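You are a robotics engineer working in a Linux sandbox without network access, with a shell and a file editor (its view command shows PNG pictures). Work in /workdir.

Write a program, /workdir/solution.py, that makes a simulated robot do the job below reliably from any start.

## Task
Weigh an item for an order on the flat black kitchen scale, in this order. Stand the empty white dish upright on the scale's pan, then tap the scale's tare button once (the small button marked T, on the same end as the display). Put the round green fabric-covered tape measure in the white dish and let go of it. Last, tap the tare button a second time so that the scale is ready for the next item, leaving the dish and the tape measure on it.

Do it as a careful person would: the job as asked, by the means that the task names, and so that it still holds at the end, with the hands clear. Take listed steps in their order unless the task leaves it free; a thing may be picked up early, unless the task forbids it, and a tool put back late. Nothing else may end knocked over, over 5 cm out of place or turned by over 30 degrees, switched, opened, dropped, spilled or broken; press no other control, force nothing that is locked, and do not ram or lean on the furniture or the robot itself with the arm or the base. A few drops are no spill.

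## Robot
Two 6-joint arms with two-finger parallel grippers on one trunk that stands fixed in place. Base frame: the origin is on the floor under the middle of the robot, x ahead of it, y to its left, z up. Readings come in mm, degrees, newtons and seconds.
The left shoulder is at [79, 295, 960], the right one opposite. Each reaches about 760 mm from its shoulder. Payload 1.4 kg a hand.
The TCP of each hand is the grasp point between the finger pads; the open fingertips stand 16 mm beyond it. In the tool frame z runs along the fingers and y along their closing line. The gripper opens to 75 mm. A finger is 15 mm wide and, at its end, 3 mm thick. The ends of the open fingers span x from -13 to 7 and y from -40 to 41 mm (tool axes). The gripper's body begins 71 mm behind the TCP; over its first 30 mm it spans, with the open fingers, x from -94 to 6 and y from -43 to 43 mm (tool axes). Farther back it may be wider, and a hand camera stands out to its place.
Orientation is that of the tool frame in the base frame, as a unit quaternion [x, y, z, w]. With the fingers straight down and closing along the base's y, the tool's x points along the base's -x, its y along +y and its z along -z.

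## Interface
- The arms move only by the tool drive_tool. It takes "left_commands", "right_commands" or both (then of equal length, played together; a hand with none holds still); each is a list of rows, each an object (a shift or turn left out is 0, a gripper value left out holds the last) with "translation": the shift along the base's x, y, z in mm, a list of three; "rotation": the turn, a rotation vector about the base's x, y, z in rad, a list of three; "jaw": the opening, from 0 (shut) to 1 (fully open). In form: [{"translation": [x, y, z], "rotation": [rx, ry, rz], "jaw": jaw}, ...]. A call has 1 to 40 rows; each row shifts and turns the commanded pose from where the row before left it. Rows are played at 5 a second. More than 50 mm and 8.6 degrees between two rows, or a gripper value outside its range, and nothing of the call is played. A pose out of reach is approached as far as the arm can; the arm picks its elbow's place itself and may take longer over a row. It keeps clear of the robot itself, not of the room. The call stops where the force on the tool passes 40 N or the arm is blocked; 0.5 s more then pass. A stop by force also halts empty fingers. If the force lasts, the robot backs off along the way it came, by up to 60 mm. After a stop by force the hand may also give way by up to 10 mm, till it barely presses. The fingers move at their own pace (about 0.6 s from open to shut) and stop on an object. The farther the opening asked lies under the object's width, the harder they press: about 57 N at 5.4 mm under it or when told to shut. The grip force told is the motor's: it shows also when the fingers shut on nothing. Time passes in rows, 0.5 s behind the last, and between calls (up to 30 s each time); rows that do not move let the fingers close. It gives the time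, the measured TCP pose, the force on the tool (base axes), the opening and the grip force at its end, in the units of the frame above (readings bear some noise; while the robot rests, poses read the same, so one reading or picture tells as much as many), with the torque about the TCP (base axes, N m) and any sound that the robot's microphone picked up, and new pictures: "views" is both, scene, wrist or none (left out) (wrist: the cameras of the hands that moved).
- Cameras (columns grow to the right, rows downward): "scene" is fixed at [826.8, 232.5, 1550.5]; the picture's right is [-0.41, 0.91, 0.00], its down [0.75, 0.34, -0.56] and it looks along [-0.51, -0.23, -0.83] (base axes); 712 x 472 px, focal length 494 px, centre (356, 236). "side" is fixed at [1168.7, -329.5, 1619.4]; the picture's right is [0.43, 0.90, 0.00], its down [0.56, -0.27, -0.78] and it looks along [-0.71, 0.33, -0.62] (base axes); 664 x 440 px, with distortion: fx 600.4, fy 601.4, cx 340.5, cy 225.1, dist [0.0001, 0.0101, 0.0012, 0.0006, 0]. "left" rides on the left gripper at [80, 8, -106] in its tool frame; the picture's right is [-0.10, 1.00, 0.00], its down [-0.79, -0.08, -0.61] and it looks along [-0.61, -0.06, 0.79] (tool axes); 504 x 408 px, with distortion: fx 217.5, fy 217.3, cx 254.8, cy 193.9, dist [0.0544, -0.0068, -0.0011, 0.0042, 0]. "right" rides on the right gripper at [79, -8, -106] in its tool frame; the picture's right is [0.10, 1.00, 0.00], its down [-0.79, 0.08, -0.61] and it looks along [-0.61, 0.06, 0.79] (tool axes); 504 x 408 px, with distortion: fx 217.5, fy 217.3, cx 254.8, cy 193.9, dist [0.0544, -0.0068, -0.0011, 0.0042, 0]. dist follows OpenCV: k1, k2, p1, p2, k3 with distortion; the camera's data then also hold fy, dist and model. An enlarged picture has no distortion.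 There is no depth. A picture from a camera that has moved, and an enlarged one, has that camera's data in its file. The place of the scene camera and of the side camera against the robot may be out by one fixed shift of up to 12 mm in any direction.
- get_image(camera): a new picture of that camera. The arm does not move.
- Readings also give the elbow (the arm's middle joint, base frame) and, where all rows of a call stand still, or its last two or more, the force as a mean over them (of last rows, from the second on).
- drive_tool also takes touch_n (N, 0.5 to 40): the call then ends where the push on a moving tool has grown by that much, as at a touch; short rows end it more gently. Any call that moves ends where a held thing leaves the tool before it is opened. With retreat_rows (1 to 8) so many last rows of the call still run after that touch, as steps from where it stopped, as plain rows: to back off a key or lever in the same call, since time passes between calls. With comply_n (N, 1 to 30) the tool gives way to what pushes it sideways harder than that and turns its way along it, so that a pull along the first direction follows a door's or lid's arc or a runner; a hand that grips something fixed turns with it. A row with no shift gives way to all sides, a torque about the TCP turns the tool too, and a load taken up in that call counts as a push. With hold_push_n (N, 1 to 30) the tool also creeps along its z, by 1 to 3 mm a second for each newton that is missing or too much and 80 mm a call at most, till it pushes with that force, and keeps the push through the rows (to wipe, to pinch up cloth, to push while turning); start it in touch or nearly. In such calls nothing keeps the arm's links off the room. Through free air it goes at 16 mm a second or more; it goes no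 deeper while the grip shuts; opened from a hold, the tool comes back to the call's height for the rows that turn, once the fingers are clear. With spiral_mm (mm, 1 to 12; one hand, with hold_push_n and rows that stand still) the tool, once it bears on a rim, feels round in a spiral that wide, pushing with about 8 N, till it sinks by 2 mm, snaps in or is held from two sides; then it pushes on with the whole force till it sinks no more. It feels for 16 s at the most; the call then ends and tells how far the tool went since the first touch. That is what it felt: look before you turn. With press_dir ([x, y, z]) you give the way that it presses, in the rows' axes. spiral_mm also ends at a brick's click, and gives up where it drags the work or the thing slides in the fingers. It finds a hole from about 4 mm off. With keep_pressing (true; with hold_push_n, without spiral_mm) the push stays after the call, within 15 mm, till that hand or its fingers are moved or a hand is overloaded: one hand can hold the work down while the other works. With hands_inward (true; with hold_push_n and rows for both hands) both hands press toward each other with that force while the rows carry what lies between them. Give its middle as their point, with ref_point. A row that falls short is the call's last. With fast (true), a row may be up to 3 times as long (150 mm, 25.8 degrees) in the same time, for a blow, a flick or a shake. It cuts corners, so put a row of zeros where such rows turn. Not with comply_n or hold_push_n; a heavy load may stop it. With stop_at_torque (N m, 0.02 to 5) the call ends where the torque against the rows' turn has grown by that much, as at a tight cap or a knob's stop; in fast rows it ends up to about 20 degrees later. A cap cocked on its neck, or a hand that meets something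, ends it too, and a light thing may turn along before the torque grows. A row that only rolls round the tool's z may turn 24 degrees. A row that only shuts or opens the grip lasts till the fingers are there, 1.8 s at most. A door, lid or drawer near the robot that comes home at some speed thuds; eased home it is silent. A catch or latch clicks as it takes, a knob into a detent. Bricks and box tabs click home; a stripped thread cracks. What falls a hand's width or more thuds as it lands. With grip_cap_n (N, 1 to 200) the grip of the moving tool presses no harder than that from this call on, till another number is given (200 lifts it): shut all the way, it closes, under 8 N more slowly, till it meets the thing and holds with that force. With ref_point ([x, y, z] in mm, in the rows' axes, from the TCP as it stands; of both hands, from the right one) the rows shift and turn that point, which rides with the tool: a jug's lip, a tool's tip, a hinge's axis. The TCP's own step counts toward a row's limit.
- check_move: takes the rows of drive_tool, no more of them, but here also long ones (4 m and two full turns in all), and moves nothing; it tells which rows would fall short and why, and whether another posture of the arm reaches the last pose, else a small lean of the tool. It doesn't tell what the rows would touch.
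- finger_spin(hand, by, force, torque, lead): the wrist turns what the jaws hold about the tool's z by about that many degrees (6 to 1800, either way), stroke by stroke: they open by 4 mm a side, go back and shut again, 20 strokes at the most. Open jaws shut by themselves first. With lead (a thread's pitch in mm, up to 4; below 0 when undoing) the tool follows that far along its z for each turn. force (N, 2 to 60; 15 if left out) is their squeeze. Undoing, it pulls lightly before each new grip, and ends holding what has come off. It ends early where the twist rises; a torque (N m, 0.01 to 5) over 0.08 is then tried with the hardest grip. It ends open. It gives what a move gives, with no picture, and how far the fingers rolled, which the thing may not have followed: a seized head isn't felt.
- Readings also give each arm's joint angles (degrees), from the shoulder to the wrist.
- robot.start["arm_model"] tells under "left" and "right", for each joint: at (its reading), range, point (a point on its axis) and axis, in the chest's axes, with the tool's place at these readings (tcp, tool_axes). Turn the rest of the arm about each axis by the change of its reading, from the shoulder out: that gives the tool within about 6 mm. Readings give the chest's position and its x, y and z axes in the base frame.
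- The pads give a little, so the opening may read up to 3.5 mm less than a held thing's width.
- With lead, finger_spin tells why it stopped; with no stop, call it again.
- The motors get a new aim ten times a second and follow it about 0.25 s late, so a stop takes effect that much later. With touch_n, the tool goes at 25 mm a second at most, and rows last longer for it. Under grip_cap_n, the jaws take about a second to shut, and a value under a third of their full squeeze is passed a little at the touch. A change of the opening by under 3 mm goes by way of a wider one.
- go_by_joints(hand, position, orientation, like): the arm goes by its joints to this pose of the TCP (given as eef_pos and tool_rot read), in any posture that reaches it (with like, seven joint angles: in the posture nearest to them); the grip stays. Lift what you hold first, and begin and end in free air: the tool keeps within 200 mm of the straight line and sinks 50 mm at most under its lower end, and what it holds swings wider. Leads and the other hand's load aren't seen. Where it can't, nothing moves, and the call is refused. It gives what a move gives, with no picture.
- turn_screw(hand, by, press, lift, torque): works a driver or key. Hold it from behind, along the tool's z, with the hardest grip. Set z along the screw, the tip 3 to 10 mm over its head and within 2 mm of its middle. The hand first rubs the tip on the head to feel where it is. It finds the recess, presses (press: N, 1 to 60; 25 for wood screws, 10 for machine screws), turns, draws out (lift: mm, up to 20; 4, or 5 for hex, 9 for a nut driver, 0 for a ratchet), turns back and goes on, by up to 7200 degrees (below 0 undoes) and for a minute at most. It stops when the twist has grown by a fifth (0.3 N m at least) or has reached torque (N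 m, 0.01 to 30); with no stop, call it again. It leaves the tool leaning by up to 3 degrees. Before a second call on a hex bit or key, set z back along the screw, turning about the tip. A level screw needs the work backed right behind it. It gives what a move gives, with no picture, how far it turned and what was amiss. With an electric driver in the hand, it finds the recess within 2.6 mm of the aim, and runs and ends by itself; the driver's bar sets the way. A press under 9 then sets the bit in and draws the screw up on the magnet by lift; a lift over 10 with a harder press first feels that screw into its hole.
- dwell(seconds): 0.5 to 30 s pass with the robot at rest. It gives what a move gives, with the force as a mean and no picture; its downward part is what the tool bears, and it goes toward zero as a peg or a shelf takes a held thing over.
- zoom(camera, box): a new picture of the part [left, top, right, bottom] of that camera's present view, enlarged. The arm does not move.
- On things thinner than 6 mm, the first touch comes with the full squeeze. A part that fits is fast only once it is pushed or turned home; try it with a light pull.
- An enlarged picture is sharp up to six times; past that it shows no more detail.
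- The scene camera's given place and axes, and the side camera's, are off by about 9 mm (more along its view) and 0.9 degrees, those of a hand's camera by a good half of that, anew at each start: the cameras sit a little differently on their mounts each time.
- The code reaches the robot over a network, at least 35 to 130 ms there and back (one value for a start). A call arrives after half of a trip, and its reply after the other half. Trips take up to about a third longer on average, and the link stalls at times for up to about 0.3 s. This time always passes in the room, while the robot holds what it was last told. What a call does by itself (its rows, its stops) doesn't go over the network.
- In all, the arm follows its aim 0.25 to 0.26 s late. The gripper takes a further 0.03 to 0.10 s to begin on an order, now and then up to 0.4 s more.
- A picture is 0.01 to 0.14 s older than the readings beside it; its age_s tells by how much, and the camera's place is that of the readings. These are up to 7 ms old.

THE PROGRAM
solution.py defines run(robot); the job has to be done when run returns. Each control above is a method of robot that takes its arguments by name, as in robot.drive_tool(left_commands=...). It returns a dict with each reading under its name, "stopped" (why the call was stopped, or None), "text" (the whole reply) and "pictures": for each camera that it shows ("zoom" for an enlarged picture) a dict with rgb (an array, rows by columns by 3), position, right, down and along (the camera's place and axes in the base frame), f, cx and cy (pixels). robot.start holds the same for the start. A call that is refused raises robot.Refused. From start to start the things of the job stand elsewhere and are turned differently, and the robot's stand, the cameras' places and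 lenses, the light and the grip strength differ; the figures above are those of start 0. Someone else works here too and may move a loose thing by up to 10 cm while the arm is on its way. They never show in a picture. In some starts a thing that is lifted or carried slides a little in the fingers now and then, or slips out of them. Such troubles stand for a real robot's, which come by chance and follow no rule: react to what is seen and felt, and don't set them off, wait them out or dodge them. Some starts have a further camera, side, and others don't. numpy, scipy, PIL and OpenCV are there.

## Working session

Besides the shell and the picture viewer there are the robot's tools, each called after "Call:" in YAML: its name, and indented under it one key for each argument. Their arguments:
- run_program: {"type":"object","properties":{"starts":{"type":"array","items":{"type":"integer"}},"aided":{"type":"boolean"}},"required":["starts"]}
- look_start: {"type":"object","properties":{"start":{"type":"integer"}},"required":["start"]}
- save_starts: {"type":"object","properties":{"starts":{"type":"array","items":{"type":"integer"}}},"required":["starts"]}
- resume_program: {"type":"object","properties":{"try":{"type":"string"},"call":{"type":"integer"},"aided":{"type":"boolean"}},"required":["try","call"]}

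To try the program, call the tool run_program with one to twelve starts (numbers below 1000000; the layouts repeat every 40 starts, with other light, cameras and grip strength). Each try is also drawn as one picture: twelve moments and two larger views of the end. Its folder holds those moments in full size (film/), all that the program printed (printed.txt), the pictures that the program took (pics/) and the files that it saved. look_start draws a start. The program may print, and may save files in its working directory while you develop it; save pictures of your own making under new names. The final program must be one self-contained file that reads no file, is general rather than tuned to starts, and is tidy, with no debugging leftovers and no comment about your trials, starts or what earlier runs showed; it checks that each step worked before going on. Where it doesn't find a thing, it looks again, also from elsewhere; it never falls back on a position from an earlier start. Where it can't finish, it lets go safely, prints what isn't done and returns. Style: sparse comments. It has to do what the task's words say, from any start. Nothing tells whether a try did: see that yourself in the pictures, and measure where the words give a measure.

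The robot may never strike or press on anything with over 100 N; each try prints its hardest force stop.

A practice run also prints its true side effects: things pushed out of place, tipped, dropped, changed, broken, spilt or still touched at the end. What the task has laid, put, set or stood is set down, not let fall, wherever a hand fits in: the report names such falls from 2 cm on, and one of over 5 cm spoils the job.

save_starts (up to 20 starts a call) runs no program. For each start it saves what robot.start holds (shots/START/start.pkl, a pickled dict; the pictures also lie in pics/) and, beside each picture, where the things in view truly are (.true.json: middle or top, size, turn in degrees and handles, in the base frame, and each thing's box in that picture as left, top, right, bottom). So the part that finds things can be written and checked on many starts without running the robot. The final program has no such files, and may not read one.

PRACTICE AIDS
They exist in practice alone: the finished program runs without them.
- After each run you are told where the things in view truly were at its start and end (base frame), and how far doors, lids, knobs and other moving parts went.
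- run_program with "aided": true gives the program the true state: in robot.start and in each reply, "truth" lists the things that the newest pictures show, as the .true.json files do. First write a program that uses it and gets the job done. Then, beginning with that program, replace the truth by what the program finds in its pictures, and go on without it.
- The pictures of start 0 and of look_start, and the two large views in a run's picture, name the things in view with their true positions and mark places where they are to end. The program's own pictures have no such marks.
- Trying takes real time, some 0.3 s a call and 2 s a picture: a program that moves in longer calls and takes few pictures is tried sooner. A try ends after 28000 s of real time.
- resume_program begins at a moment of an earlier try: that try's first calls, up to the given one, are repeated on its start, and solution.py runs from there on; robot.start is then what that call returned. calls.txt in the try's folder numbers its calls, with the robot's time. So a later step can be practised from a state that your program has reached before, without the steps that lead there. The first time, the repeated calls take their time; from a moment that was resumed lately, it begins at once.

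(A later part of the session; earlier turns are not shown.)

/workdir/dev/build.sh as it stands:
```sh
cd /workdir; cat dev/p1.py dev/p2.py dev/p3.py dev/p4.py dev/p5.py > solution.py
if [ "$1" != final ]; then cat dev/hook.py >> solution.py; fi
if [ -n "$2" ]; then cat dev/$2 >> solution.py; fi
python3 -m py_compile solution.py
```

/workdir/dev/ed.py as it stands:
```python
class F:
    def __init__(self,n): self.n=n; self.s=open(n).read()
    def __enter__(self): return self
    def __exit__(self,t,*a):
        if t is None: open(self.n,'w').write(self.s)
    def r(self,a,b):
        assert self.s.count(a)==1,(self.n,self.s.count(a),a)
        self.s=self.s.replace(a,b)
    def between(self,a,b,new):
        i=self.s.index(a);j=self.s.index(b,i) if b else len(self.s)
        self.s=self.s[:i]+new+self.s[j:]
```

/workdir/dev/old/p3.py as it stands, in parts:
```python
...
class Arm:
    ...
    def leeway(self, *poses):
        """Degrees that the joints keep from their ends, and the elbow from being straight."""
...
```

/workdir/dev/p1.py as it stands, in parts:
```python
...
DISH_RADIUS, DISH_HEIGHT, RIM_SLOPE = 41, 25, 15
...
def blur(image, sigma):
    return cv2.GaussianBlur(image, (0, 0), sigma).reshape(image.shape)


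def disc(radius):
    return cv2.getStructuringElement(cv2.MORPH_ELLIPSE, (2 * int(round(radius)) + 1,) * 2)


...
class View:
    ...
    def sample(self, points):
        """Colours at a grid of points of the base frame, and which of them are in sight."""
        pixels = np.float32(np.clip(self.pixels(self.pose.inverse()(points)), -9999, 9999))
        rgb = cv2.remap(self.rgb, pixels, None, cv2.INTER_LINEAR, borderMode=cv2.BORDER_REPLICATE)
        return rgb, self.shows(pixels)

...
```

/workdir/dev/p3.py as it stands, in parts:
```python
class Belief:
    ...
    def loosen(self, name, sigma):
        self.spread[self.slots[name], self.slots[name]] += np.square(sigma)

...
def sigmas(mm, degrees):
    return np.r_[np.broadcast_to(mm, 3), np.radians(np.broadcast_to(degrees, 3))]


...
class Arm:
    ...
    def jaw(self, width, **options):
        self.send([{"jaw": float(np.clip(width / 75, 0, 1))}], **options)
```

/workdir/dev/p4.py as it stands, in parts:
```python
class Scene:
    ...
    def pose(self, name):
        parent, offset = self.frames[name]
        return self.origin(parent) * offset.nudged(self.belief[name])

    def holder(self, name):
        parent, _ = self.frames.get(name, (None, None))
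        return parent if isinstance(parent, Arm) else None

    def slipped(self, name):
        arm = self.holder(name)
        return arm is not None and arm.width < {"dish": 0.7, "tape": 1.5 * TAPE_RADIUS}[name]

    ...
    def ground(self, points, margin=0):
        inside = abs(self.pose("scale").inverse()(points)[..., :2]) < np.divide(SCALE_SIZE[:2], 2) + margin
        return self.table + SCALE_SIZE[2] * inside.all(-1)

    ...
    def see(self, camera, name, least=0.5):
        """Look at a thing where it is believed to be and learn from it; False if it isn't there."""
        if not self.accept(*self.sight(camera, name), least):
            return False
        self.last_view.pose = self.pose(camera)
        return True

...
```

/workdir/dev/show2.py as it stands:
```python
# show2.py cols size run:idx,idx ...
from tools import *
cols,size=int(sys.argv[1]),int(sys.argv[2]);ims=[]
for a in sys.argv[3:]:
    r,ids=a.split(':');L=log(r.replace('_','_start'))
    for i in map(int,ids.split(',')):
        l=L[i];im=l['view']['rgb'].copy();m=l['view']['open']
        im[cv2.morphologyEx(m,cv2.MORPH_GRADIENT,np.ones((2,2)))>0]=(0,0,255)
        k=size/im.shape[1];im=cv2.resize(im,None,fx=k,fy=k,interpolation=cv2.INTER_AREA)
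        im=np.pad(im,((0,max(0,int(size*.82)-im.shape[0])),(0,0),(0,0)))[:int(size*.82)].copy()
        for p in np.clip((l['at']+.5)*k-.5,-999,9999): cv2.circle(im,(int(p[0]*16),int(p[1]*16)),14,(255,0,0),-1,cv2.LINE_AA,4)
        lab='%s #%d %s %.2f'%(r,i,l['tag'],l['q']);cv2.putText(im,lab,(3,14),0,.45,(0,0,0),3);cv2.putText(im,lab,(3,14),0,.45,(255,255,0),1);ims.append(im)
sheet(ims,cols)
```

Call:
run_program:
  starts: [59,53,47,55]
  aided: true

```text
start 59: the program ran to its end; ended at 283 s after 268 calls; force stops 0; side effects: none; picture: runs/013_start59/film.png
truly, at the start (base frame, mm): glazed bead dish middle [387.0, 191.0, 772.0], turned -138.0 degrees; kitchen scale pan top [550.0, -15.0, 778.0], turned -45.0 degrees; kitchen scale tare button middle [516.0, -128.0, 779.0], slid to -0.0 (shut 0.0, open 2.0); fabric covered tape measure middle [685.0, 167.0, 790.0], turned -105.0 degrees; resin pendant middle [458.0, 324.0, 763.0], turned -15.0 degrees; resin pendant middle [392.0, 390.0, 763.0], turned -65.0 degrees; resin pendant middle [433.0, 366.0, 763.0], turned -40.0 degrees; kitchen scale middle [537.0, -28.0, 769.0], turned -45.0 degrees; silver bangle middle [346.0, 467.0, 763.0], turned -45.0 degrees; round nose pliers handle middle [557.0, 304.0, 764.0], turned to -0.0 degrees (shut 0.0, open 13.0); brass ring middle [279.0, 484.0, 762.0], turned -45.0 degrees; round nose pliers middle [581.0, 316.0, 764.0], turned -37.0 degrees; tool drawer middle [367.0, 254.0, 641.0], slid to 0.0 (shut 0.0, open 320.0); spinner switch middle [578.0, 401.0, 802.0], turned to -20.0 degrees (shut -20.0, open 20.0); measuring jug middle [226.0, 587.0, 832.0], turned 140.0 degrees; small glue tube middle [630.0, 158.0, 771.0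], turned -4.0 degrees
truly, at the end (base frame, mm): glazed bead dish middle [562.0, -24.0, 790.0], turned -136.0 degrees; kitchen scale pan top [558.0, -20.0, 778.0], turned -50.0 degrees; kitchen scale tare button middle [514.0, -129.0, 779.0], slid to -0.0 (shut 0.0, open 2.0); fabric covered tape measure middle [562.0, -23.0, 796.0], turned -137.0 degrees; resin pendant middle [392.0, 390.0, 763.0], turned -65.0 degrees; resin pendant middle [433.0, 366.0, 763.0], turned -40.0 degrees; resin pendant middle [458.0, 324.0, 763.0], turned -15.0 degrees; silver bangle middle [346.0, 467.0, 763.0], turned -45.0 degrees; brass ring middle [279.0, 484.0, 762.0], turned -45.0 degrees; round nose pliers handle middle [557.0, 304.0, 764.0], turned to -0.0 degrees (shut 0.0, open 13.0); spinner switch middle [578.0, 401.0, 802.0], turned to -20.0 degrees (shut -20.0, open 20.0); round nose pliers middle [581.0, 316.0, 764.0], turned -37.0 degrees; tool drawer middle [367.0, 254.0, 641.0], slid to 0.0 (shut 0.0, open 320.0); measuring jug middle [226.0, 587.0, 832.0], turned 140.0 degrees; curing lamp start button middle [544.0, 551.0, 827.0], slid to -0.0 (shut 0.0, open 2.0); clear spinner bowl middle [629.0, 446.0, 822.0], turned -45.0 degrees
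truly, parts that move: kitchen scale tare button slides from 0 (shut) to 2 (open) mm: -0 at the start, -0 to -0 on the way, -0 at the end; round nose pliers handle turns from 0 (shut) to 13 (open) degrees: -0 at the start, -0 to -0 on the way, -0 at the end; tool drawer slides from 0 (shut) to 320 (open) mm: 0 at the start, 0 to 0 on the way, 0 at the end; spinner switch turns from -20 (shut) to 20 (open) degrees: -20 at the start, -20 to -20 on the way, -20 at the end; curing lamp start button slides from 0 (shut) to 2 (open) mm: -0 at the start, -0 to -0 on the way, -0 at the end; tape measure rewind button slides from 0 (shut) to 1 (open) mm: -0 at the start, -0 to -0 on the way, -0 at the end; tape measure pull tab slides from 0 (shut) to 1500 (open) mm: 0 at the start, 0 to 0 on the way, 0 at the end

start 53: the program ran to its end; ended at 263 s after 260 calls; force stops 0; side effects: none; picture: runs/013_start53/film.png
truly, at the start (base frame, mm): glazed bead dish middle [294.0, 120.0, 772.0], turned -131.0 degrees; kitchen scale pan top [515.0, -51.0, 778.0], turned -45.0 degrees; kitchen scale tare button middle [480.0, -163.0, 779.0], slid to -0.0 (shut 0.0, open 2.0); fabric covered tape measure middle [649.0, 132.0, 790.0], turned -105.0 degrees; kitchen scale middle [502.0, -64.0, 769.0], turned -45.0 degrees; resin pendant middle [422.0, 289.0, 763.0], turned -15.0 degrees; resin pendant middle [398.0, 331.0, 763.0], turned -40.0 degrees; resin pendant middle [357.0, 355.0, 763.0], turned -65.0 degrees; round nose pliers handle middle [521.0, 268.0, 764.0], turned to -0.0 degrees (shut 0.0, open 13.0); silver bangle middle [311.0, 431.0, 763.0], turned -45.0 degrees; round nose pliers middle [546.0, 280.0, 764.0], turned -37.0 degrees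; brass ring middle [244.0, 449.0, 762.0], turned -45.0 degrees; tool drawer middle [331.0, 218.0, 641.0], slid to 0.0 (shut 0.0, open 320.0); spinner switch middle [543.0, 365.0, 802.0], turned to -20.0 degrees (shut -20.0, open 20.0); small glue tube middle [594.0, 122.0, 771.0], turned -4.0 degrees; long beading needle middle [628.0, 82.0, 826.0], turned -108.0 degrees
truly, at the end (base frame, mm): glazed bead dish middle [516.0, -50.0, 790.0], turned -166.0 degrees; kitchen scale pan top [515.0, -51.0, 778.0], turned -45.0 degrees; kitchen scale tare button middle [480.0, -163.0, 779.0], slid to -0.0 (shut 0.0, open 2.0); fabric covered tape measure middle [516.0, -50.0, 796.0], turned -155.0 degrees; resin pendant middle [357.0, 355.0, 763.0], turned -65.0 degrees; resin pendant middle [398.0, 331.0, 763.0], turned -40.0 degrees; resin pendant middle [422.0, 289.0, 763.0], turned -15.0 degrees; silver bangle middle [311.0, 431.0, 763.0], turned -45.0 degrees; spinner switch middle [543.0, 365.0, 802.0], turned to -20.0 degrees (shut -20.0, open 20.0); brass ring middle [244.0, 449.0, 762.0], turned -45.0 degrees; round nose pliers handle middle [521.0, 268.0, 764.0], turned to -0.0 degrees (shut 0.0, open 13.0); round nose pliers middle [546.0, 280.0, 764.0], turned -37.0 degrees; curing lamp start button middle [508.0, 515.0, 827.0], slid to -0.0 (shut 0.0, open 2.0); clear spinner bowl middle [594.0, 410.0, 822.0], turned -45.0 degrees; measuring jug middle [191.0, 552.0, 832.0], turned 140.0 degrees; spinner turntable middle [594.0, 410.0, 801.0], turned to 0.0 degrees (shut 0.0, open 360.0)
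truly, parts that move: kitchen scale tare button slides from 0 (shut) to 2 (open) mm: -0 at the start, -0 to -0 on the way, -0 at the end; round nose pliers handle turns from 0 (shut) to 13 (open) degrees: -0 at the start, -0 to -0 on the way, -0 at the end; tool drawer slides from 0 (shut) to 320 (open) mm: 0 at the start, 0 to 0 on the way, 0 at the end; spinner switch turns from -20 (shut) to 20 (open) degrees: -20 at the start, -20 to -20 on the way, -20 at the end; curing lamp start button slides from 0 (shut) to 2 (open) mm: -0 at the start, -0 to -0 on the way, -0 at the end; spinner turntable turns from 0 (shut) to 360 (open) degrees: 0 at the start, 0 to 0 on the way, 0 at the end; tape measure rewind button slides from 0 (shut) to 1 (open) mm: -0 at the start, -0 to -0 on the way, -0 at the end; tape measure pull tab slides from 0 (shut) to 1500 (open) mm: 0 at the start, 0 to 0 on the way, -0 at the end

start 47: the program ran to its end; ended at 147 s after 110 calls; force stops 0; side effects: none; picture: runs/013_start47/film.png
truly, at the start (base frame, mm): glazed bead dish middle [339.0, 95.0, 772.0], turned -11.0 degrees; kitchen scale pan top [550.0, -15.0, 778.0], turned -45.0 degrees; kitchen scale tare button middle [516.0, -128.0, 779.0], slid to -0.0 (shut 0.0, open 2.0); fabric covered tape measure middle [685.0, 167.0, 790.0], turned -105.0 degrees; resin pendant middle [458.0, 324.0, 763.0], turned -15.0 degrees; resin pendant middle [433.0, 366.0, 763.0], turned -40.0 degrees; resin pendant middle [392.0, 390.0, 763.0], turned -65.0 degrees; kitchen scale middle [537.0, -28.0, 769.0], turned -45.0 degrees; tool drawer middle [367.0, 254.0, 641.0], slid to 0.0 (shut 0.0, open 320.0); round nose pliers handle middle [557.0, 304.0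, 764.0], turned to -0.0 degrees (shut 0.0, open 13.0); glue tube cap middle [627.0, 120.0, 770.0], turned -4.0 degrees; small glue tube middle [630.0, 158.0, 771.0], turned -4.0 degrees; silver bangle middle [346.0, 467.0, 763.0], turned -45.0 degrees; round nose pliers middle [581.0, 316.0, 764.0], turned -37.0 degrees; long beading needle middle [662.0, 117.0, 826.0], turned -108.0 degrees; long beading needle middle [663.0, 118.0, 826.0], turned -108.0 degrees
truly, at the end (base frame, mm): glazed bead dish middle [460.0, 10.0, 790.0], turned 0.0 degrees; kitchen scale pan top [550.0, -15.0, 778.0], turned -45.0 degrees; kitchen scale tare button middle [516.0, -128.0, 779.0], slid to -0.0 (shut 0.0, open 2.0); fabric covered tape measure middle [685.0, 167.0, 790.0], turned -105.0 degrees; resin pendant middle [392.0, 390.0, 763.0], turned -65.0 degrees; resin pendant middle [433.0, 366.0, 763.0], turned -40.0 degrees; resin pendant middle [458.0, 324.0, 763.0], turned -15.0 degrees; silver bangle middle [346.0, 467.0, 763.0], turned -45.0 degrees; brass ring middle [279.0, 484.0, 762.0], turned -45.0 degrees; round nose pliers handle middle [557.0, 304.0, 764.0], turned to -0.0 degrees (shut 0.0, open 13.0); spinner switch middle [578.0, 401.0, 802.0], turned to -20.0 degrees (shut -20.0, open 20.0); round nose pliers middle [581.0, 316.0, 764.0], turned -37.0 degrees; measuring jug middle [226.0, 587.0, 832.0], turned 140.0 degrees; tool drawer middle [367.0, 254.0, 641.0], slid to 0.0 (shut 0.0, open 320.0); curing lamp start button middle [544.0, 551.0, 827.0], slid to -0.0 (shut 0.0, open 2.0); clear spinner bowl middle [629.0, 446.0, 822.0], turned -45.0 degrees
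truly, parts that move: kitchen scale tare button slides from 0 (shut) to 2 (open) mm: -0 at the start, -0 to -0 on the way, -0 at the end; tool drawer slides from 0 (shut) to 320 (open) mm: 0 at the start, 0 to 0 on the way, 0 at the end; round nose pliers handle turns from 0 (shut) to 13 (open) degrees: -0 at the start, -0 to -0 on the way, -0 at the end; spinner switch turns from -20 (shut) to 20 (open) degrees: -20 at the start, -20 to -20 on the way, -20 at the end; curing lamp start button slides from 0 (shut) to 2 (open) mm: -0 at the start, -0 to -0 on the way, -0 at the end

start 55: the program ran to its end; ended at 236 s after 223 calls; force stops 0; side effects: none; picture: runs/013_start55/film.png
truly, at the start (base frame, mm): glazed bead dish middle [414.0, 173.0, 772.0], turned 1.0 degrees; kitchen scale pan top [550.0, -16.0, 778.0], turned -45.0 degrees; kitchen scale tare button middle [515.0, -128.0, 779.0], slid to -0.0 (shut 0.0, open 2.0); fabric covered tape measure middle [685.0, 167.0, 790.0], turned -105.0 degrees; resin pendant middle [458.0, 324.0, 763.0], turned -15.0 degrees; resin pendant middle [433.0, 366.0, 763.0], turned -40.0 degrees; resin pendant middle [392.0, 390.0, 763.0], turned -65.0 degrees; kitchen scale middle [537.0, -28.0, 769.0], turned -45.0 degrees; round nose pliers handle middle [557.0, 303.0, 764.0], turned to -0.0 degrees (shut 0.0, open 13.0); silver bangle middle [346.0, 467.0, 763.0], turned -45.0 degrees; tool drawer middle [367.0, 254.0, 641.0], slid to 0.0 (shut 0.0, open 320.0); round nose pliers middle [581.0, 316.0, 764.0], turned -37.0 degrees; brass ring middle [279.0, 484.0, 762.0], turned -45.0 degrees; spinner switch middle [578.0, 400.0, 802.0], turned to -20.0 degrees (shut -20.0, open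 20.0); small glue tube middle [630.0, 157.0, 771.0], turned -4.0 degrees; glue tube cap middle [627.0, 120.0, 770.0], turned -4.0 degrees
truly, at the end (base frame, mm): glazed bead dish middle [551.0, -14.0, 790.0], turned 0.0 degrees; kitchen scale pan top [550.0, -16.0, 778.0], turned -45.0 degrees; kitchen scale tare button middle [515.0, -128.0, 779.0], slid to -0.0 (shut 0.0, open 2.0); fabric covered tape measure middle [552.0, -15.0, 796.0], turned -142.0 degrees; resin pendant middle [392.0, 390.0, 763.0], turned -65.0 degrees; resin pendant middle [433.0, 366.0, 763.0], turned -40.0 degrees; resin pendant middle [458.0, 324.0, 763.0], turned -15.0 degrees; silver bangle middle [346.0, 467.0, 763.0], turned -45.0 degrees; brass ring middle [279.0, 484.0, 762.0], turned -45.0 degrees; round nose pliers handle middle [557.0, 303.0, 764.0], turned to -0.0 degrees (shut 0.0, open 13.0); spinner switch middle [578.0, 400.0, 802.0], turned to -20.0 degrees (shut -20.0, open 20.0); round nose pliers middle [581.0, 316.0, 764.0], turned -37.0 degrees; measuring jug middle [226.0, 587.0, 832.0], turned 140.0 degrees; tool drawer middle [367.0, 254.0, 641.0], slid to 0.0 (shut 0.0, open 320.0); curing lamp start button middle [544.0, 551.0, 827.0], slid to -0.0 (shut 0.0, open 2.0); clear spinner bowl middle [629.0, 445.0, 822.0], turned -45.0 degrees
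truly, parts that move: kitchen scale tare button slides from 0 (shut) to 2 (open) mm: -0 at the start, -0 to -0 on the way, -0 at the end; round nose pliers handle turns from 0 (shut) to 13 (open) degrees: -0 at the start, -0 to -0 on the way, -0 at the end; tool drawer slides from 0 (shut) to 320 (open) mm: 0 at the start, 0 to 0 on the way, 0 at the end; spinner switch turns from -20 (shut) to 20 (open) degrees: -20 at the start, -20 to -20 on the way, -20 at the end; curing lamp start button slides from 0 (shut) to 2 (open) mm: -0 at the start, -0 to -0 on the way, -0 at the end; tape measure rewind button slides from 0 (shut) to 1 (open) mm: -0 at the start, -0 to -0 on the way, -0 at the end; tape measure pull tab slides from 0 (shut) to 1500 (open) mm: 0 at the start, 0 to 0.1 on the way, 0.1 at the end
```

```bash
cd /workdir/dev; python3 brief.py '013*'; awk '/TEST DROP/{f=1} f' ../runs/013_start47/printed.txt | grep -v 'check\|^ c\|move' | cut -c1-90 | head -24 | tr -s ' ' | tr '\n' ';'; echo; grep -n -B5 'TRUE scale' ../runs/013_start59/printed.txt | grep -v check | cut -c1-80 | sed -n '8,30p' | tr -s ' '
```

```text
013_start47 |take_dish |put_dish **#13 TEST DROP 6/17 |take_dish **#18 dish is not where it was |take_dish **#23 dish is not where it was |take_dish **#28 dish is not where it was |take_dish **#33 dish is not where it was |take_dish **#38 dish is not where it was |take_dish **#45 hand does not get to dish **#45 Not done: stand dish on pan; tare with empty dish; put tape measure in
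013_start53 |take_dish |put_dish **#10 TEST DROP 15/18 |take_dish |put_dish |tare D40 **#34 dish has left pan |tare |take_dish |put_dish D40 click D28 |take_tape (l c6.3 -55/54) (l c6.2 -55/54) |put_tape **#71 TEST DROP 12/23 |take_tape (l c-2.2 -17/47) (l c-2.2 -17/47) |put_tape |tare D40 click D28 **#100 Done.
013_start55 |take_dish |put_dish **#12 TEST DROP 7/17 |take_dish |put_dish |tare D22 click D28 |take_tape (l c6.9 -55/54) (l c6.6 -55/54) |put_tape **#50 TEST DROP 19/24 |take_tape (l c-0.8 -28/47) (l c-0.9 -28/47) |put_tape |tare D22 click D28 **#80 Done.
013_start59 |take_dish **#10 dish is not where it was |take_dish |put_dish **#21 TEST DROP 11/25 |take_dish |put_dish |tare D34 click D28 |take_tape (l c6.2 -54/54) (l c6.2 -54/54) |put_tape **#56 TEST DROP 15/23 |take_tape (l c-1.5 -19/47) (l c-1.6 -19/47) **#71 tape is not where it was |take_tape (l c-1.5 -20/47) (l c-1.5 -20/47) |put_tape |tare D34 click D28 **#106 Done.
Trouble: TEST DROP 6/17;== recover call 37; TRUE dish [461 10 792] 2 -3.0;== let_go call 38; TRUE dish [461 11 790] 0 -2.0;#14 scene scale q=0.92 d=[0 -0 -0 -0 -0 0] chi=0; -> scale [553.2 -44.4 780.1] tilt 0 table 762.1;#15 scene dish q=0.72 d=[-20 21 -28 1 -0 0] chi=8; -> dish [456.0 4.0 762.1] tilt 0 table 762.1;FILL 0.00;== take_dish call 43;PLAN dish left cost 628.0 rank 2 az -38 lean 15 [[-37.0, 15.0, -90.0]] t=0.0;#16 left scale q=0.87 d=[-4 18 2 -1 -2 4] chi=10; -> scale [542.7 -36.3 780.5] tilt 0 table 762.5;#17 left dish q=0.17 d=[1 5 4 0 0 -0] chi=8;#18 left dish q=0.36 d=[24 3 4 -0 -1 -0] chi=16;Trouble: the dish is not where it was;== recover call 50;#19 scene scale q=0.93 d=[-0 0 -0 -0 -0 -0] chi=0; -> scale [542.9 -36.4 780.5] tilt 0 table 762.5;#20 scene dish q=0.71 d=[-0 -0 -1 0 -0 0] chi=1; -> dish [448.4 9.9 762.6] tilt 1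 table 762.5;FILL 0.00;== take_dish call 53;
468- TRUE measure [564 -27 823] 1 -137.0
469: TRUE scale [544 -31 769] 0 -50.0
```

```bash
cd /workdir/dev; sed -n '452,476p' ../runs/013_start59/printed.txt | grep -v check | cut -c1-90 | tr -s ' '; python3 brief.py '013_start59' q | grep -o '#6.*#7[0-9] tape is' | head -2; python3 show2.py 4 300 013_59:69,70,71,85
```

```text
 move left [546 126 778] err [-1.3 0.2 -2.3] q [20 42 108 -19 90 -1]
#91 left tape q=0.64 d=[-2 1 0 -0 0 -0] chi=2
 -> tape [551.2 123.0 773.1] tilt 1 table 761.8
 c232 t=241 left rows=1 w=58.8 g=59 F=[-1 1 1]
 TRUE measure [562 125 774] 0 -137.0
 c233 t=243 left rows=4 w=58.8 g=59 F=[4 -1 -4]
 TRUE measure [563 124 809] 1 -137.0
 move left [545 127 815] err [0.7 -1.5 -1.2] q [20 37 107 -13 90 0]
== put_tape call 233
 TRUE measure [563 124 810] 1 -137.0
#92 left tape q=0.84 d=[2 3 1 -1 -1 0] chi=1
 -> tape [553.8 122.2 811.2] tilt 1 table 761.8
PLAN dish left cost 546.5 rank 0 az -20 lean 47 [0] t=0.0
 c237 t=250 left rows=17 w=58.8 g=59 F=[-10 6 0]
 TRUE measure [564 -27 823] 1 -137.0
 TRUE scale [544 -31 769] 0 -50.0
 move left [548 -22 831] err [0.7 -0.3 -1.0] q [36 48 82 2 102 11]
#93 left tape q=0.89 d=[0 0 1 -0 -1 0] chi=0
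 -> tape [556.6 -25.3 827.0] tilt 2 table 761.8
#94 left dish q=0.65 d=[3 -0 -4 1 -0 0] chi=2
 -> dish [555.5 -24.8 779.9] tilt 0 table 761.6
 c240 t=252 left rows=1 w=58.8 g=59 F=[3 -2 -1]
 TRUE measure [561 -24 821] 0 -138.0
```

View /workdir/tmp/a.png

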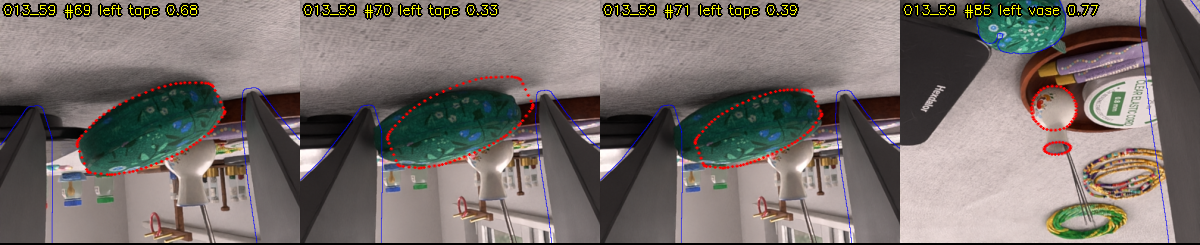

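```bash
cd /workdir/dev; python3 - <<'E'
from ed import F
with F('p4.py') as f:
    f.between("    def follow(self","    def confirm",'''    def leeway(self, name, far):
        """How much a thing may have been nudged or have slid in the fingers since the last look."""
        slack, place = 8 if far else 1.5, self.pose(name).p
        if self.holder(name):
            return sigmas(slack, 2 * slack)
        if name == "scale":
            return sigmas([slack, slack, 0], [0, 0, slack / 3])
        uneven = far and (name == "tape" or self.ground(place, -30) < self.ground(place, DISH_RADIUS + 30))
        return sigmas([slack, slack, slack * uneven], [slack * uneven, slack * uneven, 0])

    def follow(self, camera, name):
        if self.slipped(name):
            return False
        for far, least in ((False, 0.46), (True, 0.58)):
            self.belief.loosen(name, self.leeway(name, far))
            if self.see(camera, name, least):
                return True
        return False

''')
    f.r("""        grey = view.sample(grid)[0].mean(2)
        columns = np.flatnonzero((grey < 0.7 * np.percentile(grey, 80)).sum(0) > 2)
""","""        grey = blur(view.sample(grid)[0].mean(2), 0.7)
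        columns = np.flatnonzero((grey < 0.88 * cv2.morphologyEx(grey, cv2.MORPH_CLOSE, disc(5))).sum(0) > 2)
""")
with F('p5.py') as f:
    f.r("""        arm.jaw(11 if self.filled else 22)
""","""        self.belief.loosen("dish", self.leeway("dish", far=True))
        arm.jaw(11 if self.filled else 22)
""")
E
sh build.sh
```

```text
(no output)
```

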